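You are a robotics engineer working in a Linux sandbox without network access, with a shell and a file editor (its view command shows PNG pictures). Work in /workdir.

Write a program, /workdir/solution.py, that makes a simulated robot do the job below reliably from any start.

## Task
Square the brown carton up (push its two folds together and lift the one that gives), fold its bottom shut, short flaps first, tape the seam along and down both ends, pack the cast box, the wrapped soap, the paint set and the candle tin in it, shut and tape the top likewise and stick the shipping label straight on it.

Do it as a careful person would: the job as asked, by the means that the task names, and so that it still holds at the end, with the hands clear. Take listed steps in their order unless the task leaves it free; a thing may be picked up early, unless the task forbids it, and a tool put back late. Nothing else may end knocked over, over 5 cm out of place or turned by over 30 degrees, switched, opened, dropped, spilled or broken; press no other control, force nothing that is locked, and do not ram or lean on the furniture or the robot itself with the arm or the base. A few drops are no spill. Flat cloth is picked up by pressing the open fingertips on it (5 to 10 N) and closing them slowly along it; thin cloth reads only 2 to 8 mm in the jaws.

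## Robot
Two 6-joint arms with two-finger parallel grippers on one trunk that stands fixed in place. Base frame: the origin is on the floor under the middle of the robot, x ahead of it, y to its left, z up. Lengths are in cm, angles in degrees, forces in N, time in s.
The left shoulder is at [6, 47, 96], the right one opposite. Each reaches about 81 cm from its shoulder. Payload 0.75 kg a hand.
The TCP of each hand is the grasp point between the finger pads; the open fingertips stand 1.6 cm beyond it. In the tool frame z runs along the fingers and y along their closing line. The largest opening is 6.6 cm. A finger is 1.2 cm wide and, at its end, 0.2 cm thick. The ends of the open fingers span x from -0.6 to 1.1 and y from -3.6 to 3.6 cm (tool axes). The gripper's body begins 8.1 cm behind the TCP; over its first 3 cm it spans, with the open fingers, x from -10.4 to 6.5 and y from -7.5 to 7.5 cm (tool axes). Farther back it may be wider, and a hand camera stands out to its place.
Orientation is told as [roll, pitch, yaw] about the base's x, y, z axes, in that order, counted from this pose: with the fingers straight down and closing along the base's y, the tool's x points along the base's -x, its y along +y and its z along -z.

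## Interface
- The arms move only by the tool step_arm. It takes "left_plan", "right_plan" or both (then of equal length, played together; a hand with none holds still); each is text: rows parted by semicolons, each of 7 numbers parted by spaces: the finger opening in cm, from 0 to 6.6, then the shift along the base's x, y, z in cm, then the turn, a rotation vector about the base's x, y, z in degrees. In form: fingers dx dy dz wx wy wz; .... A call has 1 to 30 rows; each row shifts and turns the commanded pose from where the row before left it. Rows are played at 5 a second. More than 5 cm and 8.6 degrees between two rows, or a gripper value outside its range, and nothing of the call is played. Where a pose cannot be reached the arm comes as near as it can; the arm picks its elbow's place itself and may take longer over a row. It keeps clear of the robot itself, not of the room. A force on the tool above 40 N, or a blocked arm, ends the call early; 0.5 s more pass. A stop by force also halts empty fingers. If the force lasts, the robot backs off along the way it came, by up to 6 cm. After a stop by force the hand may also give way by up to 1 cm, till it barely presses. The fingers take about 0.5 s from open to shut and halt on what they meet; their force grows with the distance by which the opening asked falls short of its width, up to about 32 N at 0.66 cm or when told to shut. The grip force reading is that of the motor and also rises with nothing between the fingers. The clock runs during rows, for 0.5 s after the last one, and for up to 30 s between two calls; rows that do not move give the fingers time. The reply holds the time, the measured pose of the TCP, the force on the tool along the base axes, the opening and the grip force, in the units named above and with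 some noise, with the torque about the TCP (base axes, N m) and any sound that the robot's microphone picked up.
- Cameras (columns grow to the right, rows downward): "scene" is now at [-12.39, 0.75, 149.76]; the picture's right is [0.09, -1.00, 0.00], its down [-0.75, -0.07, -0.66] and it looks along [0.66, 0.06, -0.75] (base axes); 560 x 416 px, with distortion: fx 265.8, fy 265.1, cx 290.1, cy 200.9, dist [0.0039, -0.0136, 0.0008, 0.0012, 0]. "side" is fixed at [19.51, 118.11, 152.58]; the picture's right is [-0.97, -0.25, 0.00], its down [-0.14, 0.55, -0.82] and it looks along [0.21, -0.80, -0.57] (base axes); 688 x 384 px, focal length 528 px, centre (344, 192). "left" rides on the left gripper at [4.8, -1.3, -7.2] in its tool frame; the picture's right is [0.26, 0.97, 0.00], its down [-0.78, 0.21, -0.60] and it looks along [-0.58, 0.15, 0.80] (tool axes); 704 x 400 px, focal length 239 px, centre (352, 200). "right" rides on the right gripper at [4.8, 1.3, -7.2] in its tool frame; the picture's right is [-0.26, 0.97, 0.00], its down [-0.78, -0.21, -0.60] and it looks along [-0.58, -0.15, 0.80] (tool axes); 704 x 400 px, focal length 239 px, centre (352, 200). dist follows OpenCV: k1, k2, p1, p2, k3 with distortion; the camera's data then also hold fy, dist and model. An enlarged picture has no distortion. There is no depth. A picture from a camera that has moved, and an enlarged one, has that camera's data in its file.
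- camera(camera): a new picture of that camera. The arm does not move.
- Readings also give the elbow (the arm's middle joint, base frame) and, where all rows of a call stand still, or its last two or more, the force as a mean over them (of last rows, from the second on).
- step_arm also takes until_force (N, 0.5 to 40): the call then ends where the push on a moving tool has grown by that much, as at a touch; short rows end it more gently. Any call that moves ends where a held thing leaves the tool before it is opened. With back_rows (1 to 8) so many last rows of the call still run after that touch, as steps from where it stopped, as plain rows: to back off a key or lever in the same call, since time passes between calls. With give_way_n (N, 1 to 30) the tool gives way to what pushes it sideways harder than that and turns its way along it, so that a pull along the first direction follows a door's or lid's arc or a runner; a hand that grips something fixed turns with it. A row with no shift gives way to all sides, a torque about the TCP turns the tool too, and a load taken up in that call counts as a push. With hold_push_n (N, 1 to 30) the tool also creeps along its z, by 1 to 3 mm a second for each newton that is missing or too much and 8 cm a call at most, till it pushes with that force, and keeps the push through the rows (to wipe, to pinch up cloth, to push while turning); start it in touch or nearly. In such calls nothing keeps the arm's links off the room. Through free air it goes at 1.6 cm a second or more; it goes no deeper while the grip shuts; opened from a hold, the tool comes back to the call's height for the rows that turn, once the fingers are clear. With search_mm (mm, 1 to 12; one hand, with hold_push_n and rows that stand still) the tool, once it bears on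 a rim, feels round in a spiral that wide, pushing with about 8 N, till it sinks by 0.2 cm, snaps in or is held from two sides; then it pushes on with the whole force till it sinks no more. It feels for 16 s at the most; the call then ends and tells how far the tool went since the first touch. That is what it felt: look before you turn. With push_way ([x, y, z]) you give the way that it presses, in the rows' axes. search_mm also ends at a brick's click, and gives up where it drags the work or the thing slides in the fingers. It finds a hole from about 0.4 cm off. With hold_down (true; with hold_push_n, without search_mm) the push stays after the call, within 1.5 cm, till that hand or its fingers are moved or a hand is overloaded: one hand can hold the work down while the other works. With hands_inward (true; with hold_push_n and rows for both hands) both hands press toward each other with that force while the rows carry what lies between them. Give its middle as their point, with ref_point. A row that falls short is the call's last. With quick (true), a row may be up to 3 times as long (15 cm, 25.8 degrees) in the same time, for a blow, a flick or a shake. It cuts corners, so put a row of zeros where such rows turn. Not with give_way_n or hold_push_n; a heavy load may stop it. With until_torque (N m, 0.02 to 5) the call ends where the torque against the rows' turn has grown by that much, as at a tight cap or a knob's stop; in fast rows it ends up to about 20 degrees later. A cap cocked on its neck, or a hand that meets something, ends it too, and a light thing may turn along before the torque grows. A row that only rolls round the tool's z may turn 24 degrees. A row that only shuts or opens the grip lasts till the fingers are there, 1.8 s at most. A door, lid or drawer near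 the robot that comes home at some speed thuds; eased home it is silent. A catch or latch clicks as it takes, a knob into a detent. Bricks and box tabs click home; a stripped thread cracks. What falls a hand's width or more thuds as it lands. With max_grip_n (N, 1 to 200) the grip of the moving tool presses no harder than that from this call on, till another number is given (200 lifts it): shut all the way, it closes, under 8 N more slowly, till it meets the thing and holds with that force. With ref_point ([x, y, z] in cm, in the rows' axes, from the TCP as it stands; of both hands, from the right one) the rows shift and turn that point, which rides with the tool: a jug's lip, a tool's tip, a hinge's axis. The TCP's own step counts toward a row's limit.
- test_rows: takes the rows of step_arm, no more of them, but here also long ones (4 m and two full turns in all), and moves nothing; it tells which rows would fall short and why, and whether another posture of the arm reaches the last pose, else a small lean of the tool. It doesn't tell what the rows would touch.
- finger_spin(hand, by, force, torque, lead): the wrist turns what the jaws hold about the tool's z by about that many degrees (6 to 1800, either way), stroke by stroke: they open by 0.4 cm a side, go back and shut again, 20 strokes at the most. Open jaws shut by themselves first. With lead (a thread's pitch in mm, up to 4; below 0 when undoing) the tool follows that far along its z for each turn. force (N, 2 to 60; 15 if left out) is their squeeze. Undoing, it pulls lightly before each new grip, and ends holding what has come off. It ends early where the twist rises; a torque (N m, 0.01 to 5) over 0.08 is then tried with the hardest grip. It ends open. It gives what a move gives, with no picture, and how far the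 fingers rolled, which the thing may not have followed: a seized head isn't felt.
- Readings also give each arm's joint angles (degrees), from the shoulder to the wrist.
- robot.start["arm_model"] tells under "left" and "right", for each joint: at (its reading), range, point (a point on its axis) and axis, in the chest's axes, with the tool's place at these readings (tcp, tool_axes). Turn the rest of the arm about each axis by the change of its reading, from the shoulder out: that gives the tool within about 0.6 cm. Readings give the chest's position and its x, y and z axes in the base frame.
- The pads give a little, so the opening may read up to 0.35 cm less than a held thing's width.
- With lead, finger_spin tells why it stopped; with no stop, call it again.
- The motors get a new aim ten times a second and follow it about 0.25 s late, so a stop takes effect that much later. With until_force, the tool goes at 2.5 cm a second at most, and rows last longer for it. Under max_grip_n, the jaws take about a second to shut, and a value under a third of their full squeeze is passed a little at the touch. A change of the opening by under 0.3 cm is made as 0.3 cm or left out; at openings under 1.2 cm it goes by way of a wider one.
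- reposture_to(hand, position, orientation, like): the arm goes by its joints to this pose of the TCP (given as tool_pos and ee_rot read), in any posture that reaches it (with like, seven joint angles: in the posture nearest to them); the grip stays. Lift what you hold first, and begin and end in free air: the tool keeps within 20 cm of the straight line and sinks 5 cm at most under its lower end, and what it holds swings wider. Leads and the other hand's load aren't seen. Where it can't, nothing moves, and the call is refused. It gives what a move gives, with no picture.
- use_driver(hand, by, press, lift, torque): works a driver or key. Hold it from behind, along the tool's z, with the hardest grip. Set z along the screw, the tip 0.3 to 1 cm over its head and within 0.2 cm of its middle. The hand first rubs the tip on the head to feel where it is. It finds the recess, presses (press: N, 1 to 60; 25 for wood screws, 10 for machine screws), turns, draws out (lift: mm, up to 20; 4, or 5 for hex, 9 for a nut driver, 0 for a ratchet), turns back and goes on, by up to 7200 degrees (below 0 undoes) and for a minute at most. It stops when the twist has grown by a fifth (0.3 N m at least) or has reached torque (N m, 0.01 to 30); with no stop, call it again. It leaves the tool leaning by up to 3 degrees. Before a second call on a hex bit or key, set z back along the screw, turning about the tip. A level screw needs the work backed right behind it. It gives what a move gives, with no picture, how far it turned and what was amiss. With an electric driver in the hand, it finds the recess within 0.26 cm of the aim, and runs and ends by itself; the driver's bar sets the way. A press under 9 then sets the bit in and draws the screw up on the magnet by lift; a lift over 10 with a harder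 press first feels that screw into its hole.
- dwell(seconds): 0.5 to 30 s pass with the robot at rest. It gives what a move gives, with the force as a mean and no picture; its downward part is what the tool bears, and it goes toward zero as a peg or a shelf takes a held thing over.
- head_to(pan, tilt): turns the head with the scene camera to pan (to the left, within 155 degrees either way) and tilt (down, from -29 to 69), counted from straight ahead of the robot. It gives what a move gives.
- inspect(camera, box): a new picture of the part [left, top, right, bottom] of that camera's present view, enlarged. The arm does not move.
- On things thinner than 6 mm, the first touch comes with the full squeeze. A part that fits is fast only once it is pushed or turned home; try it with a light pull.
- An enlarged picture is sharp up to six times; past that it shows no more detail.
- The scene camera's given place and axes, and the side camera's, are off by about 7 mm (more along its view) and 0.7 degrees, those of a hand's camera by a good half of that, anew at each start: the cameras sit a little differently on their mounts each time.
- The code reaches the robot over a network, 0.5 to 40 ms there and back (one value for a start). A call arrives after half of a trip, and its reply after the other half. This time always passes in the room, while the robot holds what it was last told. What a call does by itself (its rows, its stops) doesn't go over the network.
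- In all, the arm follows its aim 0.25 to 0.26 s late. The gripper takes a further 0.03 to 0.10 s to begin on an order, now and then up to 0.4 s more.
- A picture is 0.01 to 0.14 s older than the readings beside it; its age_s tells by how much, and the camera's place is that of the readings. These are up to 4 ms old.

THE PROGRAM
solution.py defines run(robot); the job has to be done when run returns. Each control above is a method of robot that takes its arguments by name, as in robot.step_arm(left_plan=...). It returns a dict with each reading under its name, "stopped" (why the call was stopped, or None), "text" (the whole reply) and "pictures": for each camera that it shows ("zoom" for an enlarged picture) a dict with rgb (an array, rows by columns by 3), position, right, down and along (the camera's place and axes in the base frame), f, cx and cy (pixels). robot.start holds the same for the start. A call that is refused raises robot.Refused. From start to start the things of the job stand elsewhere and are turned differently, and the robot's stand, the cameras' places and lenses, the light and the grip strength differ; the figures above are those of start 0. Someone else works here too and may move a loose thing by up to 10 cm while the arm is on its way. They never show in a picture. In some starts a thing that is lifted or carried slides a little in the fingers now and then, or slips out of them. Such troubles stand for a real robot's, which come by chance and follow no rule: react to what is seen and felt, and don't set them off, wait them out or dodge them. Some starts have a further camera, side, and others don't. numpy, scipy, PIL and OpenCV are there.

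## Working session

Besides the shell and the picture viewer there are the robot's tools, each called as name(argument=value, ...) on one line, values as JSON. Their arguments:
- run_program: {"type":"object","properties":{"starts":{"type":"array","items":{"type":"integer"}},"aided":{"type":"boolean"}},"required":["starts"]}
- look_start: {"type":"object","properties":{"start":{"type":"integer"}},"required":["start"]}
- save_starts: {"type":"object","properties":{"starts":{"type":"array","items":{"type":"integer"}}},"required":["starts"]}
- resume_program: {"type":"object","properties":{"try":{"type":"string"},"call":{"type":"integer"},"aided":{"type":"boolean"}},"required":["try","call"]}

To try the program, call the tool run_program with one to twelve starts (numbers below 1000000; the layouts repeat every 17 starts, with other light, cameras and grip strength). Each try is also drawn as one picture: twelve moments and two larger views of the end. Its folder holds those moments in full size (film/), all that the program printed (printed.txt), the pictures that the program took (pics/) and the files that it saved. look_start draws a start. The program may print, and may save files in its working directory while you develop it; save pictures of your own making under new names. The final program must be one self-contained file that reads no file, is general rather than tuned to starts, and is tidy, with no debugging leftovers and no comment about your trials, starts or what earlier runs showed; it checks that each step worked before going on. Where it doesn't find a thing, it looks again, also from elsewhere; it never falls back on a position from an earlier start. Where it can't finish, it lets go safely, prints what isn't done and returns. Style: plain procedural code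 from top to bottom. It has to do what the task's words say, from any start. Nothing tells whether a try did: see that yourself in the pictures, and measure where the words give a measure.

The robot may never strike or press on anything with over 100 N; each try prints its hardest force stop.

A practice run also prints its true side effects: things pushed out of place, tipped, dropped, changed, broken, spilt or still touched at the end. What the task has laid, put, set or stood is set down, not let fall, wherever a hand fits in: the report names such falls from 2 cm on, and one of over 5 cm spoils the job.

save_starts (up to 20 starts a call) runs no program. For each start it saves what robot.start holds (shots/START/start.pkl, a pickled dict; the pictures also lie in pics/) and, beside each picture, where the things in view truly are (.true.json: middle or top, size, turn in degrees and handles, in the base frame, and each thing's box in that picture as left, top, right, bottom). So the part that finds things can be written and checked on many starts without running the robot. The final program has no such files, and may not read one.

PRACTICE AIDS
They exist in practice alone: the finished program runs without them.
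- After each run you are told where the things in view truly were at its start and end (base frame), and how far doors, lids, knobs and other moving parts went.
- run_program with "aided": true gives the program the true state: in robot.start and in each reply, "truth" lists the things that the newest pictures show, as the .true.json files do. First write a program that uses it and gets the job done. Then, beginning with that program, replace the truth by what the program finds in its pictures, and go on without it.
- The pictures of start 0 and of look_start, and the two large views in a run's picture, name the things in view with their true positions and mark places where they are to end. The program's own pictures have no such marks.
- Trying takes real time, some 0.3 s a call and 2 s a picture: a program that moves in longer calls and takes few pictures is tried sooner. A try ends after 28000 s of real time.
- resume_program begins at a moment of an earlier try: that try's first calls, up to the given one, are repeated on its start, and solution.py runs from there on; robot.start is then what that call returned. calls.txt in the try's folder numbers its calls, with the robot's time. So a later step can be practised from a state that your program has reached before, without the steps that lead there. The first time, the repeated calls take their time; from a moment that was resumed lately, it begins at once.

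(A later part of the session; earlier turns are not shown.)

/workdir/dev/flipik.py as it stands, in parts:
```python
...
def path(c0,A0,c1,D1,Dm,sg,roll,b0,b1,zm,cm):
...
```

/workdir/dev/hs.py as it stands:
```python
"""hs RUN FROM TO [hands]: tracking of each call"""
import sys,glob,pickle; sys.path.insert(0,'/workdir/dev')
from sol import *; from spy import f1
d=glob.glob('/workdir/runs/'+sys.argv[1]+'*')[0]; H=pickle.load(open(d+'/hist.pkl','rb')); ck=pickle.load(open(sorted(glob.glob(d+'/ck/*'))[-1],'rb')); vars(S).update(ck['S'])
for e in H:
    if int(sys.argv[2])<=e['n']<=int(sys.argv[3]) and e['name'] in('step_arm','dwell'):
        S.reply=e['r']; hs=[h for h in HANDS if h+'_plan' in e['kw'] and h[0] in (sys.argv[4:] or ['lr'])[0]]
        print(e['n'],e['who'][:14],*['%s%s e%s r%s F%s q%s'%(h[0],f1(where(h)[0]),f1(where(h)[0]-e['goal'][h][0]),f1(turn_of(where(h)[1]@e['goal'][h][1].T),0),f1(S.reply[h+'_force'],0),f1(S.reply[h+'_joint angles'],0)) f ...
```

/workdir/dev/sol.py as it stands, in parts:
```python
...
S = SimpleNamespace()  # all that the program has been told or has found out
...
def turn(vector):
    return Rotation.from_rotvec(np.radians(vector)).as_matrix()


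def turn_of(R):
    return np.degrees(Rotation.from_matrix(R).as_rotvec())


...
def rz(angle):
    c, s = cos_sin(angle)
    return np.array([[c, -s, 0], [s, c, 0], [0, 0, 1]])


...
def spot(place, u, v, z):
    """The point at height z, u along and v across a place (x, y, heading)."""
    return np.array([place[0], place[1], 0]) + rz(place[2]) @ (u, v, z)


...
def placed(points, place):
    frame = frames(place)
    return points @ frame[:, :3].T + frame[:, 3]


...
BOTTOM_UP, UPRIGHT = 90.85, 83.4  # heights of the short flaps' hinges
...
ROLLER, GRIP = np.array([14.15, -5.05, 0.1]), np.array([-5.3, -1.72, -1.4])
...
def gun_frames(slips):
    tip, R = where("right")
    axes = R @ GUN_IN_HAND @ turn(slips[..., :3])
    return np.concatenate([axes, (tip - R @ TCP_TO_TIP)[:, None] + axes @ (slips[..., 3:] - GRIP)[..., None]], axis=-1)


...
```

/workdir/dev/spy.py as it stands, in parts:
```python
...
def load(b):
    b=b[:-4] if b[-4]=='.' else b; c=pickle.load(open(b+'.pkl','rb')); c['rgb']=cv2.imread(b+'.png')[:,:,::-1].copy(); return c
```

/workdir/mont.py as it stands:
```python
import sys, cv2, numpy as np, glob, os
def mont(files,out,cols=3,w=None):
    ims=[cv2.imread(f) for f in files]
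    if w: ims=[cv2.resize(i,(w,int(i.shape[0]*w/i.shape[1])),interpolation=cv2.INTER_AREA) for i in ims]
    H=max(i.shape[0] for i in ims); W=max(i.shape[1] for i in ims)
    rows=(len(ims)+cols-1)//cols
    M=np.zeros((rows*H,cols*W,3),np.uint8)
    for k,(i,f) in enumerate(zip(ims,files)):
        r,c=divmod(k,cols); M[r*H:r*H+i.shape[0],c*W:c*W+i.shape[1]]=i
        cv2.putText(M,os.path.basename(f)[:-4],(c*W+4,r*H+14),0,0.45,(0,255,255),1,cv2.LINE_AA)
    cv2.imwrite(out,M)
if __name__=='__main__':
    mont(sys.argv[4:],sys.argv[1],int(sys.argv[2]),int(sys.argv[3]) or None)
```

run_program(starts=[374,357], aided=true)

```text
start 374: the program ran to its end; ended at 346 s after 156 calls; force stops 0; side effects: none; picture: runs/103_start374/film.png
truly, at the start (base frame, cm): brown carton middle [42.9, 10.0, 74.2], turned -78.0 degrees; cast box middle [39.6, 32.8, 75.5], turned -108.0 degrees; brown carton inside top [38.8, 9.1, 81.8], turned -78.0 degrees; wrapped soap middle [47.6, 32.6, 75.3], turned -90.0 degrees; paint set middle [39.3, -26.5, 75.6], turned -86.0 degrees; candle tin middle [38.5, 43.7, 75.8], turned -109.0 degrees; shipping label middle [62.8, 43.6, 81.5], turned -102.0 degrees; brown carton back bottom flap middle [37.5, -6.5, 75.1], turned to 0.0 degrees (shut 90.0, open 0.0); brown carton front bottom flap middle [34.4, 8.2, 74.2], turned to 0.0 degrees (shut 90.0, open 0.0); brown carton left bottom flap middle [34.1, 11.7, 74.8], turned to 0.0 degrees (shut 90.0, open 0.0); brown carton right bottom flap middle [38.6, -9.8, 74.4], turned to -0.0 degrees (shut 90.0, open 0.0); brown carton back wall middle [45.9, -4.7, 75.1], turned to 178.0 degrees (shut 90.0, open 0.0); brown carton left wall middle [42.2, 13.4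, 74.8], turned to 2.0 degrees (shut 90.0, open 0.0); label feeder middle [65.3, 43.1, 77.7], turned -102.0 degrees; brown carton right wall middle [46.7, -8.2, 74.4], turned to 2.0 degrees (shut 90.0, open 0.0); brown carton left top flap middle [50.3, 15.1, 74.8], turned to 0.0 degrees (shut 90.0, open 0.0)
truly, at the end (base frame, cm): brown carton middle [40.1, -14.8, 86.4], turned -19.0 degrees; cast box middle [39.6, 32.8, 75.5], turned -108.0 degrees; brown carton inside top [42.6, -7.6, 90.6], turned -19.0 degrees; wrapped soap middle [47.6, 32.6, 75.3], turned -90.0 degrees; paint set middle [39.3, -26.5, 75.6], turned -86.0 degrees; candle tin middle [38.5, 43.7, 75.8], turned -109.0 degrees; shipping label middle [62.8, 43.6, 81.5], turned -102.0 degrees; candle jar middle [51.0, -75.5, 77.0], turned -90.0 degrees
truly, parts that move: brown carton back bottom flap turns from 90 (shut) to 0 (open) degrees: 0 at the start, -0.9 to 90.6 on the way, 90 at the end; brown carton front bottom flap turns from 90 (shut) to 0 (open) degrees: 0 at the start, -1 to 90.6 on the way, 90.5 at the end; brown carton left bottom flap turns from 90 (shut) to 0 (open) degrees: 0 at the start, -1.3 to 170.8 on the way, 99.4 at the end; brown carton right bottom flap turns from 90 (shut) to 0 (open) degrees: -0 at the start, -2.5 to 169.8 on the way, 98.5 at the end; brown carton back wall turns from 90 (shut) to 0 (open) degrees: 178 at the start, 45 to 178 on the way, 92.4 at the end; brown carton left wall turns from 90 (shut) to 0 (open) degrees: 2 at the start, 2 to 135 on the way, 87.6 at the end; brown carton right wall turns from 90 (shut) to 0 (open) degrees: 2 at the start, 2 to 135 on the way, 87.6 at the end; brown carton left top flap turns from 90 (shut) to 0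 (open) degrees: 0 at the start, 0 to 0 on the way, -0 at the end

start 357: the program ran to its end; ended at 343 s after 156 calls; force stops 0; side effects: none; picture: runs/103_start357/film.png
truly, at the start (base frame, cm): brown carton middle [42.9, 10.0, 74.2], turned -78.0 degrees; cast box middle [39.6, 32.7, 75.5], turned -108.0 degrees; brown carton inside top [38.8, 9.1, 81.8], turned -78.0 degrees; wrapped soap middle [47.6, 32.6, 75.3], turned -90.0 degrees; paint set middle [39.2, -26.5, 75.6], turned -86.0 degrees; candle tin middle [38.5, 43.7, 75.8], turned -109.0 degrees; shipping label middle [62.8, 43.6, 81.5], turned -102.0 degrees; brown carton back bottom flap middle [37.5, -6.5, 75.1], turned to 0.0 degrees (shut 90.0, open 0.0); brown carton back wall middle [45.9, -4.7, 75.1], turned to 178.0 degrees (shut 90.0, open 0.0); brown carton front bottom flap middle [34.4, 8.2, 74.2], turned to 0.0 degrees (shut 90.0, open 0.0); brown carton left bottom flap middle [34.1, 11.7, 74.8], turned to 0.0 degrees (shut 90.0, open 0.0); brown carton left wall middle [42.2, 13.4, 74.8], turned to 2.0 degrees (shut 90.0, open 0.0); brown carton back top flap middle [54.4, -3.0, 75.1], turned to 0.0 degrees (shut 90.0, open 0.0); brown carton left top flap middle [50.3, 15.1, 74.8], turned to 0.0 degrees (shut 90.0, open 0.0); brown carton front top flap middle [51.3, 11.7, 74.2], turned to 0.0 degrees (shut 90.0, open 0.0); label feeder middle [65.3, 43.1, 77.7], turned -102.0 degrees
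truly, at the end (base frame, cm): brown carton middle [40.1, -14.9, 86.4], turned -18.0 degrees; cast box middle [39.6, 32.7, 75.5], turned -108.0 degrees; brown carton inside top [42.5, -7.6, 90.6], turned -18.0 degrees; wrapped soap middle [47.6, 32.6, 75.3], turned -90.0 degrees; paint set middle [39.2, -26.5, 75.6], turned -86.0 degrees; candle tin middle [38.5, 43.7, 75.8], turned -109.0 degrees; shipping label middle [62.8, 43.6, 81.5], turned -102.0 degrees; candle jar middle [51.0, -75.5, 77.0], turned -90.0 degrees
truly, parts that move: brown carton back bottom flap turns from 90 (shut) to 0 (open) degrees: 0 at the start, -0.3 to 91 on the way, 90.4 at the end; brown carton back wall turns from 90 (shut) to 0 (open) degrees: 178 at the start, 45 to 178 on the way, 89.9 at the end; brown carton front bottom flap turns from 90 (shut) to 0 (open) degrees: 0 at the start, 0 to 91 on the way, 90.8 at the end; brown carton left bottom flap turns from 90 (shut) to 0 (open) degrees: 0 at the start, 0 to 171.2 on the way, 99.9 at the end; brown carton left wall turns from 90 (shut) to 0 (open) degrees: 2 at the start, 2 to 135 on the way, 90.1 at the end; brown carton back top flap turns from 90 (shut) to 0 (open) degrees: 0 at the start, -0.2 to 1.4 on the way, 0.1 at the end; brown carton left top flap turns from 90 (shut) to 0 (open) degrees: 0 at the start, 0 to 0 on the way, -0 at the end; brown carton front top flap turns from 90 (shut) to 0 (open) degrees: 0 at the start, -0.3 to 1.1 on the way, 1.1 at the end
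```

```bash
cd /workdir; ./lgs 103_start374 5 5 zzzz 200;  ./lgs 103_start357 5 5 zzzz 200 | tail -22; python3 dev/hs.py 103_start374 126 142 r | cut -c1-140
```

```text
106 == 5 tape t=236 wall=335
109 again tape gun [ 60.36 -30.27 49.34] err [-0.54 0.03 0.34] 0.96
112 gun r e(0.4,-0.1,0.4) F(-5,0,3) w2.2 kbf=88 | (38.8,-13.8,86.4) -22 90
115 saw0.83 true (-34.9,7.9,-7.4) -est (0.0,-0.2,-0.0) dR (-1,2,0) slip (-1,1,-1) (0.6,-0.1,-0.4)
118 saw0.63 true (-15.4,-0.0,2.0) -est (0.2,-0.3,0.1) dR (-1,2,-0) slip (-0,2,2) (0.4,-0.0,-0.4)
120 pre true (-14.2,-0.3,-4.9) -est (0.2,-0.1,0.2) dR (-1,2,0) T0.04 C (-0.1,0.3,-0.2) 
121 ! stroke<start_strip ['heard: rip']
121 (-9.1,-2.2,4) true (-13.1,-0.1,-3.1) -est (-2.0,-0.2,-0.1) dR (-1,1,7) T0.76 C (-0.1,0.3,-0.2) r
122 (-9.3,0.5,7) true (-12.5,-0.6,0.3) -est (-1.9,-0.3,-0.0) dR (1,2,6) T0.32 C (-0.1,0.3,-0.2) 
123 (-11,3.2,8) true (-11.3,-0.8,3.3) -est (-0.0,-0.1,-0.2) dR (-1,1,1) T-0.09 C (-0.1,0.3,-0.2) 
124 saw0.67 true (-11.4,-0.8,3.3) -est (0.2,-0.2,0.2) dR (-1,1,1) slip (-1,1,2) (0.7,-0.1,-0.4)
127 ! stroke<start_strip ['heard: rip']
127 (-9.3,-0.8,8) true (-9.3,-0.6,1.2) -est (0.3,-0.4,0.2) dR (0,2,0) T-0.15 C (-0.1,0.3,-0.2) r
128 ! stroke<along_seam ['heard: rip, rip']
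128 (-4,np.float64(-0.8829791896710304),9) true (-4.1,-0.6,1.2) -est (0.4,-0.3,0.2) dR (1,1,0) T-0.07 C (-0.1,0.3,-0.2) rr
131 carton [ 41.66 -6.88 158.07] [-0.01 -0.17 0.07] 0.94 | (38.8,-13.8,86.4) -22 90
132 saw0.79 true (-4.3,-0.6,1.2) -est (0.2,-0.1,0.1) dR (0,1,1) slip (-7,2,2) (0.7,-0.0,-0.7)
133 ! stroke<along_seam ['heard: rip, rip']
133 (3.5,np.float64(-0.8774882041087693),9) true (3.3,-0.1,1.1) -est (0.4,0.1,0.1) dR (-2,1,0) T-0.08 C (0.0,0.2,-0.1) rr
134 saw0.71 true (3.3,-0.1,1.1) -est (0.2,-0.2,0.1) dR (-2,1,0) slip (-0,1,2) (0.7,-0.0,-0.4)
135 ! stroke<along_seam ['heard: rip, rip']
135 (10.9,np.float64(-0.8919248153964474),9) true (9.5,-0.6,0.9) -est (0.1,-0.1,0.2) dR (-1,1,1) T-0.23 C (-1.3,0.4,-0.1) rr
137 pinned l e(-0.5,-0.6,1.5) F(-3,3,11) | (38.7,-14.0,86.4) -22 90
139 (13.9,1.5,75) true (14.1,-0.8,2.4) -est (0.1,-0.2,-0.5) dR (0,1,0) T-0.44 C (-0.1,-0.0,-0.1) 
140 saw0.70 true (14.1,-0.8,2.4) -est (-0.4,-0.2,0.4) dR (0,1,0) slip (0,1,-1) (0.5,-0.0,-0.3)
141 near true (13.1,-0.7,-0.6) -est (-0.4,-0.3,0.2) dR (1,1,-0) T-0.47 C (-0.1,-0.0,-0.1) 
142 ! stroke<end_strip ['heard: rip, rip']
142 (10.6,-3.6,68) true (12.1,-1.2,-4.0) -est (-0.0,0.4,-0.2) dR (1,-1,-2) T-0.55 C (0.9,-0.7,2.9) rr
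143 ! stroke<end_strip ['heard: snap']
143 (16,8,35) true (17.1,-1.6,7.9) -est (-0.1,0.3,-0.0) dR (0,-0,-2) T-0.27 C (0.9,-0.7,2.9) s
152 gun [ 59.87 -30.86 49.77] 0.93 [ 60.15 -31.04 72.6 ] 0.64
152 ends [ True True]
154 carton [ 42.6 -7.68 161.44] [ 0.01 -0.11 0.44] 0.94 95 90 90 | (40.1,-14.8,86.4) -19 90
154 carton [ 42.66 -7.74 161.07] [ 0.07 -0.17 0.07] 0.84 95 50 90 | (40.1,-14.8,86.4) -19 90
154 carton [ 42.6 -7.74 160.88] [ 0.01 -0.17 -0.12] 0.86 95 90 50 | (40.1,-14.8,86.4) -19 90
154 carton [ 42.4 -8.2 157.69] [-0.19 -0.63 -3.31] 0.79 95 50 50 | (40.1,-14.8,86.4) -19 90
156 tape [0.59 0.59 0.57 0.56 0.56 0.55 0.56 0.54 0.54 0.54 0.51] [1.14 1.09 1.07 0.22 0.01]
156 seen [np.True_, np.True_, np.True_, np.True_, np.True_, np.True_, np.True_, np.True_, np.True_, np.True_, np.True_, np.True_, np.True_, np.True_, np.True_, np.True_, np.True_]
156 == END t=345 wall=554 | (40.1,-14.8,86.4) -19 90
133 ! stroke<along_seam ['heard: rip, rip']
133 (3.5,np.float64(-1.1199108991051616),9) true (4.0,-0.1,1.1) -est (0.2,0.0,0.3) dR (-10,-7,2) T-0.14 C (0.4,0.1,0.2) rr
134 saw0.80 true (4.0,-0.1,1.1) -est (0.2,-0.1,0.4) dR (-10,-7,2) slip (-8,-8,3) (0.7,0.1,0.7)
135 ! stroke<along_seam ['heard: rip, rip']
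135 (10.9,np.float64(-1.2196985843775223),9) true (10.7,-0.9,1.0) -est (0.5,-0.4,0.5) dR (-6,-7,1) T-0.14 C (-0.7,0.2,0.2) rr
137 pinned l e(-0.6,-0.5,1.5) F(4,-2,14) | (39.6,-14.3,86.4) -20 90
139 (13.9,1.5,75) true (15.8,-0.9,1.4) -est (1.1,-0.3,-2.0) dR (-4,-8,-3) T-0.47 C (0.4,-0.1,0.2) 
140 saw0.68 true (15.8,-0.9,1.4) -est (-0.0,-0.3,0.4) dR (-4,-8,-3) slip (-4,-8,-4) (0.8,-0.0,0.9)
141 near true (13.8,-1.0,-0.7) -est (0.0,-0.3,0.4) dR (-4,-8,-3) T-0.48 C (0.4,-0.1,0.2) 
142 ! stroke<end_strip ['heard: rip, rip']
142 (10.6,-3.6,68) true (12.8,0.9,-4.1) -est (0.7,2.5,-0.1) dR (8,-18,-2) T-0.69 C (0.6,-0.6,2.2) rr
143 ! stroke<end_strip ['heard: snap']
143 (16,8,35) true (17.1,0.8,8.0) -est (0.4,2.2,0.5) dR (7,-16,-2) T-0.21 C (0.6,-0.6,2.2) s
152 gun [ 60.01 -30.74 53.77] 0.94 [ 60.65 -31.1 81.55] 0.71
152 ends [ True True]
154 carton [ 42.06 -7.6 161.9 ] [-0.4 0.02 -0.1 ] 0.95 95 90 90 | (40.1,-14.9,86.4) -18 90
154 carton [ 42.08 -7.6 161.9 ] [-0.38 0.02 -0.1 ] 0.87 95 50 90 | (40.1,-14.9,86.4) -18 90
154 carton [ 42.08 -7.6 162.15] [-0.38 0.02 0.15] 0.88 95 90 50 | (40.1,-14.9,86.4) -18 90
154 carton [ 42.1 -7.66 161.71] [-0.36 -0.04 -0.29] 0.80 95 50 50 | (40.1,-14.9,86.4) -18 90
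156 tape [0.62 0.61 0.61 0.6 0.58 0.58 0.58 0.57 0.56 0.54 0.52] [1.04 1.01 0.98 0.96 0.97]
156 seen [np.True_, np.True_, np.True_, np.True_, np.True_, np.True_, np.True_, np.True_, np.True_, np.True_, np.True_, np.True_, np.True_, np.True_, np.True_, np.True_, np.True_]
156 == END t=343 wall=550 | (40.1,-14.9,86.4) -18 90
126 arrive<start_s r(52.1,-9.4,112.8) e(0.1,-0.1,-0.1) r(-0,0,-0) F(9,7,1) q(34,24,0,52,19,66,-38) fbf=90 kbf=89 lbf=99 rbf=99 lw=88 | (38.8
127 stroke<start_s r(51.3,-9.6,111.5) e(-0.3,-0.4,1.9) r(1,-1,-1) F(8,4,7) q(34,19,0,62,20,58,-41) fbf=91 kbf=90 lbf=99 rbf=99 lw=88 | (38.8
128 stroke<along_s r(46.1,-7.4,111.5) e(-0.3,-0.3,1.9) r(1,-2,0) F(8,4,5) q(40,12,0,73,15,52,-36) fbf=91 kbf=90 lbf=99 rbf=99 lw=88 | (38.8,
129 lift<tape_seam fbf=91 kbf=90 lbf=99 rbf=99 lw=88 | (38.8,-13.8,86.4) -22 90
130 tape_seam<one_ fbf=91 kbf=90 lbf=99 rbf=99 lw=88 rw=88 | (38.8,-13.8,86.4) -22 90
133 stroke<along_s r(39.1,-4.7,111.5) e(-0.2,-0.2,1.9) r(0,-2,-0) F(5,6,4) q(53,5,0,82,-2,46,-12) fbf=90 kbf=90 lbf=99 rbf=99 lw=88 rw=88 | 
135 stroke<along_s r(32.1,-1.6,111.3) e(-0.3,-0.2,1.7) r(1,-2,-1) F(3,6,4) q(62,3,0,85,-4,46,-8) fbf=90 kbf=90 lbf=99 rbf=99 lw=88 rw=88 | (
136 pin_carton<tap fbf=90 kbf=90 lbf=99 rbf=98 lw=88 rw=88 | (38.7,-13.9,86.4) -22 90
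137 pin_carton<tap fbf=90 kbf=90 lbf=99 rbf=98 lw=88 rw=88 | (38.7,-14.0,86.4) -22 90
138 stroke<end_str r(20.6,3.0,110.9) e(-0.7,-0.0,1.7) r(1,-1,1) F(-0,1,-2) q(92,8,0,86,-57,58,24) fbf=90 kbf=90 lbf=99 rbf=98 lw=88 rw=88 | 
139 stroke<end_str r(12.8,6.0,102.0) e(-0.5,-0.3,1.0) r(-1,-1,3) F(4,-8,-4) q(107,28,0,89,-86,76,36) fbf=90 kbf=90 lbf=99 rbf=98 lw=88 rw=88
141 arrive<end_str r(13.8,6.4,98.6) e(0.1,-0.3,0.2) r(-0,-0,-0) F(1,-7,-3) q(106,34,0,87,-87,77,40) fbf=90 kbf=90 lbf=99 rbf=98 lw=88 rw=88 
142 stroke<end_str r(17.1,5.1,97.7) e(-0.6,0.1,-0.2) r(0,-0,0) F(-5,10,-5) q(101,29,0,94,-86,70,45) fbf=90 kbf=90 lbf=99 rbf=98 lw=88 rw=88 
```

```bash
cd /workdir; sed -n '120,142p' runs/102_start374/calls.txt | awk '{printf "%s@%s:%s ", $1,$2,$4}'; cat > solution.py <<'EOF'
import pickle
def run(robot):
    s=robot.start; print(s.get("text","")[:1500])
    r=robot.camera(camera="scene"); 
    T=r["truth"]; T=T if isinstance(T,list) else list(T.values()) if isinstance(T,dict) else T
    pickle.dump((dict((k,v) for k,v in s.items() if k!="pictures"),r["truth"]),open("t.pkl","wb"))
    print(robot.inspect(camera="scene",box=[220,100,420,300])["text"][:200])
    robot.camera(camera="side")
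EOF
```

```text
120@272.0:step_arm 121@276.4:step_arm 122@278.3:step_arm 123@280.0:step_arm 124@280.1:inspect 125@281.7:step_arm 126@282.4:step_arm 127@283.1:step_arm 128@284.9:step_arm 129@287.2:step_arm 130@288.1:step_arm 131@291.1:step_arm 132@291.1:inspect 133@291.4:inspect 134@294.6:step_arm 135@294.6:inspect 136@297.6:step_arm 137@300.0:step_arm 138@301.4:step_arm 139@306.1:step_arm 140@310.6:step_arm 141@310.7:inspect 142@312.3:step_arm 
```

resume_program(try="102_start374", call=136, aided=true)

```text
start 374: the program ran to its end; ended at 298 s after 3 calls; force stops 0; side effects: order gun is still touched; order carton does not stay where it was left; picture: runs/104_start374/film.png
truly, at the start (base frame, cm): brown carton middle [42.9, 10.0, 74.2], turned -78.0 degrees; cast box middle [39.6, 32.8, 75.5], turned -108.0 degrees; brown carton inside top [38.8, 9.1, 81.8], turned -78.0 degrees; wrapped soap middle [47.6, 32.6, 75.3], turned -90.0 degrees; paint set middle [39.3, -26.5, 75.6], turned -86.0 degrees; candle tin middle [38.5, 43.7, 75.8], turned -109.0 degrees; shipping label middle [62.8, 43.6, 81.5], turned -102.0 degrees; brown carton back bottom flap middle [37.5, -6.5, 75.1], turned to 0.0 degrees (shut 90.0, open 0.0); brown carton front bottom flap middle [34.4, 8.2, 74.2], turned to 0.0 degrees (shut 90.0, open 0.0); brown carton left bottom flap middle [34.1, 11.7, 74.8], turned to 0.0 degrees (shut 90.0, open 0.0); brown carton right bottom flap middle [38.6, -9.8, 74.4], turned to -0.0 degrees (shut 90.0, open 0.0); brown carton back wall middle [45.9, -4.7, 75.1], turned to 178.0 degrees (shut 90.0, open 0.0); brown carton left wall middle [42.2, 13.4, 74.8], turned to 2.0 degrees (shut 90.0, open 0.0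); label feeder middle [65.3, 43.1, 77.7], turned -102.0 degrees; brown carton right wall middle [46.7, -8.2, 74.4], turned to 2.0 degrees (shut 90.0, open 0.0); brown carton left top flap middle [50.3, 15.1, 74.8], turned to 0.0 degrees (shut 90.0, open 0.0)
truly, at the end (base frame, cm): brown carton middle [38.2, -13.6, 86.7], turned -23.0 degrees; cast box middle [39.6, 32.8, 75.5], turned -108.0 degrees; brown carton inside top [40.9, -6.5, 91.0], turned -23.0 degrees; wrapped soap middle [47.6, 32.6, 75.3], turned -90.0 degrees; paint set middle [39.3, -26.5, 75.6], turned -86.0 degrees; candle tin middle [38.5, 43.7, 75.8], turned -109.0 degrees; shipping label middle [62.8, 43.6, 81.5], turned -102.0 degrees; red tape gun middle [34.2, -3.9, 107.2], turned -2.0 degrees; brown carton back bottom flap middle [43.0, -3.2, 91.7], turned to 89.9 degrees (shut 90.0, open 0.0); brown carton back wall middle [44.7, 0.3, 87.0], turned to 92.6 degrees (shut 90.0, open 0.0); brown carton left bottom flap middle [34.4, -3.9, 90.3], turned to 98.7 degrees (shut 90.0, open 0.0); brown carton right bottom flap middle [48.2, -9.4, 91.0], turned to 100.2 degrees (shut 90.0, open 0.0); brown carton front bottom flap middle [39.4, -10.1, 91.6], turned to 90.5 degrees (shut 90.0, open 0.0); brown carton left wall middle [31.2, -2.3, 86.2], turned to 87.4 degrees (shut 90.0, open 0.0); brown carton back top flap middle [45.2, 0.1, 78.3], turned to 1.4 degrees (shut 90.0, open 0.0); brown carton right wall middle [51.8, -11.0, 87.5], turned to 87.4 degrees (shut 90.0, open 0.0)
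truly, parts that move: brown carton back bottom flap turns from 90 (shut) to 0 (open) degrees: 0 at the start, -0.2 to 90.6 on the way, 89.9 at the end; brown carton front bottom flap turns from 90 (shut) to 0 (open) degrees: 0 at the start, 0 to 90.5 on the way, 90.5 at the end; brown carton left bottom flap turns from 90 (shut) to 0 (open) degrees: 0 at the start, -0.9 to 171.8 on the way, 98.7 at the end; brown carton right bottom flap turns from 90 (shut) to 0 (open) degrees: -0 at the start, -2.3 to 170.2 on the way, 100.2 at the end; brown carton back wall turns from 90 (shut) to 0 (open) degrees: 178 at the start, 45 to 178 on the way, 92.6 at the end; brown carton left wall turns from 90 (shut) to 0 (open) degrees: 2 at the start, 2 to 135 on the way, 87.4 at the end; brown carton right wall turns from 90 (shut) to 0 (open) degrees: 2 at the start, 2 to 135 on the way, 87.4 at the end; brown carton left top flap turns from 90 (shut) to 0 (open) degrees: 0 at the start, 0 to 0 on the way, -0 at the end
clock: 297.6
left_tool_pos: [43.9, 8.34, 100.07]
left_ee_rot: [2.4, -46.5, -96.4]
left_force: [-4.2, 2.2, 0.7]
left_torque: [-0.01, -0.09, 0.09]
left_width: 6.6
left_gripper_force: 0.0
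left_joint angles: [32.1, 21.8, 0.0, 83.4, 47.9, 58.8, -83.4]
left_elbow: [20.1, 38.21, 121.69]
right_tool_pos: [31.64, -1.37, 113.19]
right_ee_rot: [-16.3, -47.5, 77.2]
right_force: [3.3, 7.0, 0.5]
right_torque: [0.09, 0.1, -0.02]
right_width: 2.16
right_gripper_force: 27.4
right_joint angles: [62.8, 2.4, 0.0, 86.8, -8.3, 41.8, -3.5]
right_elbow: [9.29, -40.6, 125.7]
right joints allow a turn about the tool's z of: [180.0, -170.0]
chest position: [0.01, -0.0, 95.99]
chest axes: [[1.0, 0.0, 0.0], [0.0, 1.0, 0.0], [0.0, 0.0, 1.0]]
head pan, tilt: [0.1, 42.0]
2.06 times; it has an f, cx and cy of its own
```

```bash
cd /workdir; python3 - <<'EOF'
import pickle,glob,sys
sys.path.insert(0,'dev')
for r in ['103_start374','103_start357','101_start360','101_start1043','101_start1047']:
    ck=pickle.load(open(sorted(glob.glob('runs/%s/ck/*'%r))[-1],'rb'))['S']; print(r,ck['table_x'],ck.get('carton'))
EOF
grep -n "table_x" dev/src/*.py; ./lgs 103_start374 3 4 | grep -E "chose|carton|=="; cat dev/src/50_plan.py; ls runs/104_start374/pics
```

```text
103_start374 (np.float64(33.0), np.float64(78.5)) [ 42.6    -7.68  161.445]
103_start357 (np.float64(33.0), np.float64(78.5)) [ 42.06    -7.6    161.8975]
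101_start360 (18, np.float64(63.0)) [ 37.3927703  -15.9182205    0.10474615]
101_start1043 (18, np.float64(62.0)) [36.28779243 -5.95200329 -4.82133301]
101_start1047 (18, np.float64(58.0)) [33.49237719 -8.08690998  8.94900844]
dev/src/40_see.py:249:    S.table_x = (edge if edge > 24 else 18, foot)
dev/src/40_see.py:250:    log('table', S.table_x, middle, D.truth.get('leaflet', {}).get('centre'))  #dev
dev/src/40_see.py:272:    middle, missing = np.mean(S.table_x), []
dev/src/40_see.py:279:                hide(picture, grid((S.table_x[1], 95), (-60, 60), (TABLE,)))
dev/src/40_see.py:322:    picture = view_things((np.mean(S.table_x) - 4, -6, TABLE), 34)
dev/src/50_plan.py:52:    spots = grid(np.arange(S.table_x[0] + 9, min(S.table_x[1] - 8, 52), 1.5), np.arange(-24, 14, 1.5), headings)
dev/src/60_square.py:83:        return least_of(least, lambda: flat[0] - S.table_x[0] - 7, lambda: floor_room(TUBE, [tube]) + 0.5,
dev/src/60_square.py:191:    near, cm, degrees, drags = (np.mean(S.table_x) - 4, -3, 10), 18, 40, 0
dev/src/60_square.py:230:        return least_of(least, lambda: place[0] - S.table_x[0] - 8.5, lambda: clearance(placed(wall, place), [ROOM["deck"]]) + 0.5,
dev/src/70_flaps.py:85:    return least_of(least, lambda: place[0] - S.table_x[0] - 7, lambda: floor_room(STANDING, way[2:]) + 0.5,
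dev/src/80_tape.py:108:        near = np.mean(S.table_x) + 2, -38, 0
dev/src/85_pack.py:45:        return least_of(least, lambda: end[0] - S.table_x[0] - 10, lambda: floor_room(STANDING, [upright_place(end)]),
 63 == 3 standing it on end t=115 wall=151
 63 chose (array([42., 0., 0.]), 96) room -0.5
 75 carton [44.74 -0.06 89.31] [-0.31 -0.03 0.31] 0.99 0 0 0 | (37.4,0.1,86.4) -91 90
 76 == 4 fold t=150 wall=207
 76 chose [ 42. -7.5 160. ] room 0.5
 78 carton [44.7 -0. 89.31] [-0.35 0.03 0.31] 0.91 | (37.4,0.1,86.4) -91 90
 86 carton [ 42.04 -7.44 157.5 ] [-0.43 0.07 -0.5 ] 0.98 0 0 0 | (39.6,-14.6,86.4) -22 90
 87 chose [ 42. -7.5 160. ] room 0.5
 89 carton [ 41.9 -7.5 157.5] [-0.57 0.01 -0.5 ] 0.81 | (39.6,-14.6,86.4) -22 90
 99 carton [ 41.62 -7.5 157.88] [-0.37 0.06 0.88] 0.97 | (39.0,-14.6,86.4) -23 90
106 carton [ 41.74 -7. 158.25] [ 0.07 -0.29 0.25] 0.82 kbf=88 | (38.8,-13.8,86.4) -22 90
106 == 5 tape t=236 wall=335
# ---------------------------------------------------------------- choosing where to work
def slack(steps, least=-99, **widths):
    """The least room (cm) that hands in these steps, each {hand: pose}, leave to things and to the ends of reach."""
    blocks, room = [block for key, block in S.blocks.items() if key not in ("table", "carton")], 99
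    for step in steps:
        for h, pose in step.items():
            room = min(room, reach(h, pose) / 4)
            if room > least:
                room = min(room, clearance(hand_points(pose, widths.get(h, OPEN), S.load[h]), blocks))
            if room <= least:
                return room
    return room


def floor_room(points, places):
    """The least room (cm) around points of the carton in these places."""
    blocks = [block for key, block in S.blocks.items() if key not in ("table", "carton", "deck")]
    points = np.vstack([placed(points, place) for place in places])
    high = points[points[:, 2] > TABLE + 2]
    return min(clearance(points, blocks), clearance(high, [ROOM["deck"]]) - 1 if len(high) else 99)


def sheet(length, width, zs, v=0):
    return grid(np.linspace(-length / 2, length / 2, 9), v + np.linspace(-width / 2, width / 2, int(width / 2.6) + 2), zs)


def choose(options, room_of, enough=2.0):
    """Of (cost, option) pairs the cheapest one with enough room, or else a cheap one with much."""
    best, best_worth = None, -99
    for cost, option in sorted(options, key=lambda pair: pair[0]):
        if enough - cost <= best_worth:
            break
        worth = min(room_of(option, best_worth + cost), enough) - cost
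        if worth > best_worth:
            best, best_worth, room = option, worth, worth + cost
    log('  chose', best, 'room %.1f' % room)  #dev
    return best, room


def least_of(least, *rooms):
    """The least value of some functions, but no more of them called than it takes to fall under a bound."""
    room = 99
    for measure in rooms:
        room = min(room, measure())
        if room <= least:
            break
    return room


def places_near(place, headings):
    """Places all over the middle of the table, with a cost for the way there."""
    spots = grid(np.arange(S.table_x[0] + 9, min(S.table_x[1] - 8, 52), 1.5), np.arange(-24, 14, 1.5), headings)
    return [(0.03 * np.hypot(*(p - place)[:2]) + 0.004 * abs(p[2] - place[2]), p) for p in spots]


168_scene.json
168_scene.png
169_zoom.json
169_zoom.png
170_side.json
170_side.png
```

```bash
cd /workdir; cat dev/src/70_flaps.py
```

```text
# ---------------------------------------------------------------- the standing carton
# Its place has u toward the robot and v to the right. Flap angles count inward from upright.
BOTTOM_UP, UPRIGHT = 90.85, 83.4  # heights of the short flaps' hinges
STANDING = sheet(22.6, 15.6, (TABLE + 0.5, TABLE + 9.5))


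def carton_shape(angles):
    shape = [("brown", cuboid(22.4, 15.5, TABLE, angles["hinge"] + 0.45))]
    for name, axis, side in (("short", 0, 1), ("short", 0, -1), ("left", 1, -1), ("right", 1, 1)):
        c, s = cos_sin(angles[name])
        if c > 0.3:
            corners = np.array([(side * ((11.15, 7.7)[axis] - r * s), w * (7.4, 11.0)[axis], angles["hinge"] + 0.35 * axis + r * c)
                                for r in (-2, FLAP) for w in (-1, 1)])
            shape.append(("brown", corners[:, (axis, 1 - axis, 2)]))
    return shape


def carton_block(place):
    corners = np.vstack([corners for _, corners in carton_shape(S.flaps)])
    low, high = corners.min(axis=0), corners.max(axis=0)
    return across(place, (low[1] + high[1]) / 2), 11.3, (high[1] - low[1]) / 2, high[2]


def note_carton(place=None, **flaps):
    S.flaps.update(flaps)
    S.carton = S.carton if place is None else np.array(place, float)
    S.blocks["carton"], S.standing = carton_block(S.carton), True


def find_carton(cm, degrees):
    place, fit = locate(view(spot(S.carton, 0, 0, TABLE + 9), 17 + cm), carton_shape(S.flaps), S.carton, cm, degrees)
    log('  carton', place, true_carton(place), '%.2f' % fit, flaps())  #dev
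    return place, fit


def follow_carton():
    """Look how far the carton has slid under the hands."""
    place, fit = find_carton(2, 6)
    if fit > 0.7:
        note_carton(place)


def see_carton(*other_flaps):
    """Look for the carton with the hands out of the way, first where and as it should be."""
    park()
    found = []
    for cm, degrees in ((3, 8), (14, 45), (20, 90)):
        picture = view(spot(S.carton, 0, 0, TABLE + 10), 18 + cm)
        for angles in (S.flaps, *[S.flaps | other for other in other_flaps]):
            found.append((*locate(picture, carton_shape(angles), S.carton, cm, degrees), angles))
            log('  carton', found[-1][0], true_carton(found[-1][0]), '%.2f' % found[-1][1], *list(angles.values())[1:], flaps())  #dev
        place, fit, angles = max(found, key=lambda one: one[1])
        if fit > 0.88:
            break
    if fit < 0.75:
        raise Trouble("the carton does not stand as it should")
    note_carton(place, **angles)
    check_things()


def moved(a, b):
    return np.hypot(*(a - b)[:2]) > 1.3 or abs(wrap(a[2] - b[2], 180)) > 5


def come_to_carton(poses_at):
    """Bring the hands to poses at the carton and look again from there, as it may have been moved meanwhile."""
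    before = S.carton
    travel(**poses_at(before))
    if moved(find_carton(11, 15)[0], before):
        see_carton()
        travel(**poses_at(S.carton))


def pinching(place, up=0):
    """The right hand on the right flap; but a carton that is open at both ends shears, and takes a hand on each short flap."""
    if S.flaps["hinge"] == UPRIGHT or S.flaps["short"] > 30:
        return {"right": (spot(place, 0, HALF_WIDTH, S.flaps["hinge"] + 4.2 + up), lean(place[2] + 180, 90))}
    return {h: within_reach(h, spot(place, s * HALF_LENGTH, 0, BOTTOM_UP + 3 + up), place[2] + 90 * s, range(70, 111, 8))
            for h, s in SIDE.items()}


def way_room(place, least):
    """The room for shifting the carton to a place."""
    way = np.linspace(S.carton, place, 6)
    return least_of(least, lambda: place[0] - S.table_x[0] - 7, lambda: floor_room(STANDING, way[2:]) + 0.5,
                    lambda: slack([pinching(p, 1) for p in way[2::3]] + [pinching(place, 6.5)], least))


def shift_carton(place, meanwhile=None):
    """Take the carton to a place: two hands carry it, one slides it."""
    hands = list(pinching(place))
    if "left" not in hands:
        park("left")
    S.width.update({h: OPEN for h in hands})
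    flap_lean = FLAP / 2 * cos_sin(S.flaps["right"])[1]
    come_to_carton(lambda p: pinching(across(p, -flap_lean), 6.5))
    move(**per_hand([pinching(across(S.carton, -flap_lean)), pinching(S.carton)]), cm=1.5)
    for h in hands:
        jaws(force=12 if h == "left" else 22, **{h: 0})  # the left pads give where the hands' dips change unlike
    st('pinched', *hands)  #dev
    way = [pinching(p, 1.2 * (len(hands) - 1)) for p in np.linspace(S.carton, place, 9)]
    press(**per_hand(way + [pinching(place)]), cm=1, degrees=4)
    st('shifted', *hands)  #dev
    note_carton(place)
    if meanwhile:
        meanwhile()
    jaws(**{h: 4 for h in hands})
    move(**pinching(place, 6.5), cm=2)
    see_carton()


def place_for(room_of, headings):
    """A place where some work has room and to which the carton can be slid."""
    options = [(0, S.carton)] + [(0.7 + 0.3 * cost, place) for cost, place in places_near(S.carton, headings)]
    return choose(options, lambda place, least: least_of(least, lambda: room_of(place, least), lambda: way_room(place, least)))[0]


def bring_carton(room_of, headings):
    for _ in range(3):
        place = place_for(room_of, headings)
        if not moved(place, S.carton):
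            return
        shift_carton(place)


# ---------------------------------------------------------------- folding the flaps
def at_short_flaps(place, angle, reach_out=3.4, up=0):
    """Open hands astride the end walls, the inner fingers on the short flaps; above the long flaps they may lean to reach."""
    c, s = cos_sin(angle)
    radius = np.interp(angle, (60, 130), (5.5, 4.5))
    dips = np.linspace(76, np.interp(radius * c + up, (1.5, 5, 11), (76, 55, 42)), 8)
    return {h: within_reach(h, spot(place, side * (HALF_LENGTH - radius * s + reach_out), 1.5 * side,
                                    S.flaps["hinge"] + radius * c + up), place[2] + 90 * side, dips) for h, side in SIDE.items()}


def over_long_flap(angle):
    """Distance from the seam and height of a fingertip on a long flap."""
    c, s = cos_sin(angle)
    gap = 0.2 + 0.85 * abs(cos_sin(angle - 45)[1])
    return HALF_WIDTH - 6 * s + gap * c, S.flaps["hinge"] + 0.35 + 6 * c + gap * s


def at_long_flap(place, h, angle):
    v, z = over_long_flap(angle)
    return spot(place, 0, -SIDE[h] * v, z), lean(place[2] + 90 * SIDE[h], 45)


def bracing(place):
    return spot(place, 0, -8.4, UPRIGHT - 1), lean(place[2] + 90, 45)


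def holding_seam(place, angle):
    """The left hand at the near end, one finger on the left flap; when that is shut the other is on the right one."""
    v, z = over_long_flap(angle)
    return spot(place, 7.5, 1.6 - v, z), lean(place[2] + 180, 55)


def folding_room(place, least):
    steps = [{h: at_long_flap(place, h, angle) for h in HANDS} for angle in (105, 40, -25)]
    steps += [at_short_flaps(place, angle) for angle in (-20, 70, 130)] + [{"left": holding_seam(place, a)} for a in (20, 105)]
    return slack(steps, least - 0.5) + 0.5


def crease_short_flaps(first):
    """Fold both short flaps in from an angle and pinch them against the end walls, so that they stay down."""
    S.width.update(left=OPEN, right=OPEN)
    come_to_carton(lambda place: at_short_flaps(place, first, up=6))
    swept = (move(**at_short_flaps(S.carton, first), cm=1.5)
             and press(**per_hand([at_short_flaps(S.carton, angle) for angle in range(first + 10, 131, 10)]), cm=1.1)
             and max(np.linalg.norm(behind(h)) for h in HANDS) < 1.5)
    st('130')  #dev
    if swept:
        for width, reach_out in ((4.5, 2.6), (2.6, 2.8), (1, 3.0)):
            S.width.update(left=width, right=width)
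            press(**at_short_flaps(S.carton, 130, reach_out, -0.5), cm=0.2, max_grip_n=20)
        ask("dwell", seconds=3)
        st('creased')  #dev
        S.width.update(left=OPEN, right=OPEN)
        press(**at_short_flaps(S.carton, 130, 1.8, -0.3), cm=0.3, max_grip_n=200)
    move(**per_hand([at_short_flaps(S.carton, 130, 1.8, up) for up in (4.5, 9, 14)]), cm=1.8)
    note_carton(short=95 if swept else 40)
    return swept


def fold_long_flaps():
    """Fold both long flaps and leave the left hand on the seam; tells whether they have come down."""
    def arc(h, first=-25):
        return [at_long_flap(S.carton, h, angle) for angle in (*range(first, 106, 10), 108)]

    def outside(place):
        return {h: shifted(at_long_flap(place, h, min(-25, S.flaps[h] - 20)), rz(place[2]) @ (0, -2.5 * SIDE[h], 1)) for h in HANDS}

    def is_down(h):
        return np.all(np.abs(where(h)[0] - at_long_flap(S.carton, h, 93)[0]) < (2.8, 2.8, 0.95))

    S.width.update(left=OPEN, right=OPEN)
    come_to_carton(outside)
    if S.flaps["hinge"] == UPRIGHT:  # the spread flap is too soft to stand against the other one
        move(left=bracing(S.carton), cm=1.2)
        arrive(right=arc("right")[0])
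        press(right=arc("right"), cm=1.1)
        st('right', pos=True)  #dev
        if is_down("right"):
            press(left=arc("left", -45), cm=1.1)
    else:
        arrive(**{h: arc(h)[0] for h in HANDS})
        press(**{h: arc(h) for h in HANDS}, cm=1.1)
    st('long', pos=True)  #dev
    if not all(is_down(h) for h in HANDS):
        move(**{h: [backed(where(h), 9), shifted(backed(where(h), 11), 4 * UP)] for h in HANDS}, cm=1.5)
        note_carton(short=70, **{h: 10 for h in HANDS if S.flaps[h] >= 0})
        return False
    press(left=[at_long_flap(S.carton, "left", angle) for angle in range(90, -1, -10)], cm=1.3)
    S.width["left"] = 3.2
    move(left=[shifted(S.goal["left"], rz(S.carton[2]) @ (2, -3, 5)), shifted(holding_seam(S.carton, 10), 5 * UP),
               holding_seam(S.carton, 10)])
    press(left=[holding_seam(S.carton, angle) for angle in range(20, 111, 10)], cm=1)
    move(right=shifted(where("right"), rz(S.carton[2]) @ (0, 5, 7)), cm=1.5)
    st('held', 'left', pos=True)  #dev
    if where("left")[0][2] > S.flaps["hinge"] + 1.9:
        back_off({"left": 9 * UP})
        note_carton(left=50, right=50)
        return False
    note_carton(left=90, right=90)
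    S.busy = {"left"}
    follow_carton()
    return True


def fold_shut(room_of):
    for first in (-20, -40, -40, -40):
        if S.flaps["right"] < 45:
            bring_carton(room_of, range(145, 176, 5))
        if (S.flaps["short"] > 80 or crease_short_flaps(first)) and fold_long_flaps():
            return
        see_carton({"short": 0}, {"right": 38}, *[{"left": left, "right": right} for left, right in ((0, 0), (38, 0), (50, 50))])
    raise Trouble("the flaps do not fold shut")
```

```bash
cd /workdir; ls runs/104_start374; cat > /tmp/a.py <<'EOF'
import sys,pickle; sys.path.insert(0,'/workdir/dev')
from sol import *
s,T=pickle.load(open('/workdir/runs/104_start374/t.pkl','rb'))
T={t['name']:t for t in T} if isinstance(T,list) else T
t=T['red tape gun']; print(t)
ck=pickle.load(open('/workdir/runs/103_start374/ck/05.pkl','rb'))['S']; vars(S).update(ck); S.reply=s
GH=np.array([-9.36,-1.66,0]); c=np.array(t['centre'],float); hd=np.array(t['handles'][0],float)-c
F=gun_frames(np.zeros(6)); guess=F[:,:3]
def f(w):
    R=turn(w)@guess; A=np.abs(R[2])@[15.35,6.25,2.9]
    return np.r_[(R@GH-hd)/0.06,(np.degrees(np.arccos(np.clip(R[2,2],-1,1)))-t['tilt'])/0.4,(A-(t['foot_top_z'][1]-t['foot_top_z'][0])/2)/0.15,w/30]
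R=turn(least_squares(f,np.zeros(3)).x)@guess
C=np.array([40.9,-6.5,157]); o=spot(C,0,0,BOTTOM_UP+.55)
print('roller',(c+R@ROLLER-o)@rz(157),'dR',turn_of(guess.T@R),'kin',(placed(ROLLER,F)-o)@rz(157), 'gun axes in carton', np.round(rz(157).T@R,2))
print({k:(v.get('centre'),v.get('tilt')) for k,v in T.items() if 'carton' in k})
EOF
python3 /tmp/a.py; python3 mont.py v/a.png 2 800 runs/104_start374/pics/169_zoom.png runs/104_start374/pics/170_side.png
```

```text
calls.txt
film
film.png
pics
printed.txt
solution.py
t.pkl
{'name': 'red tape gun', 'centre': [34.2, -3.9, 107.2], 'size': [30.7, 12.5, 5.8], 'yaw': -2.0, 'tilt': 94, 'foot_top_z': [90.9, 123.5], 'handles': [[31.1, -3.1, 116.2]]}
roller [ 9.87670448 -0.83868364  1.05720715] dR [ 0.85545024 -1.238005    0.19782743] kin [10.38078176 -0.86707241  1.51986917] gun axes in carton [[-0.16 -0.99  0.05]
 [-0.06  0.06  1.  ]
 [-0.98  0.16 -0.07]]
{'brown carton': ([38.2, -13.6, 86.7], 89), 'brown carton inside': (None, None), 'brown carton back bottom flap': ([43.0, -3.2, 91.7], None), 'brown carton back wall': ([44.7, 0.3, 87.0], None), 'brown carton left bottom flap': ([34.4, -3.9, 90.3], None), 'brown carton right bottom flap': ([48.2, -9.4, 91.0], None), 'brown carton front bottom flap': ([39.4, -10.1, 91.6], None), 'brown carton left wall': ([31.2, -2.3, 86.2], None), 'brown carton back top flap': ([45.2, 0.1, 78.3], None), 'brown carton right wall': ([51.8, -11.0, 87.5], None)}
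```

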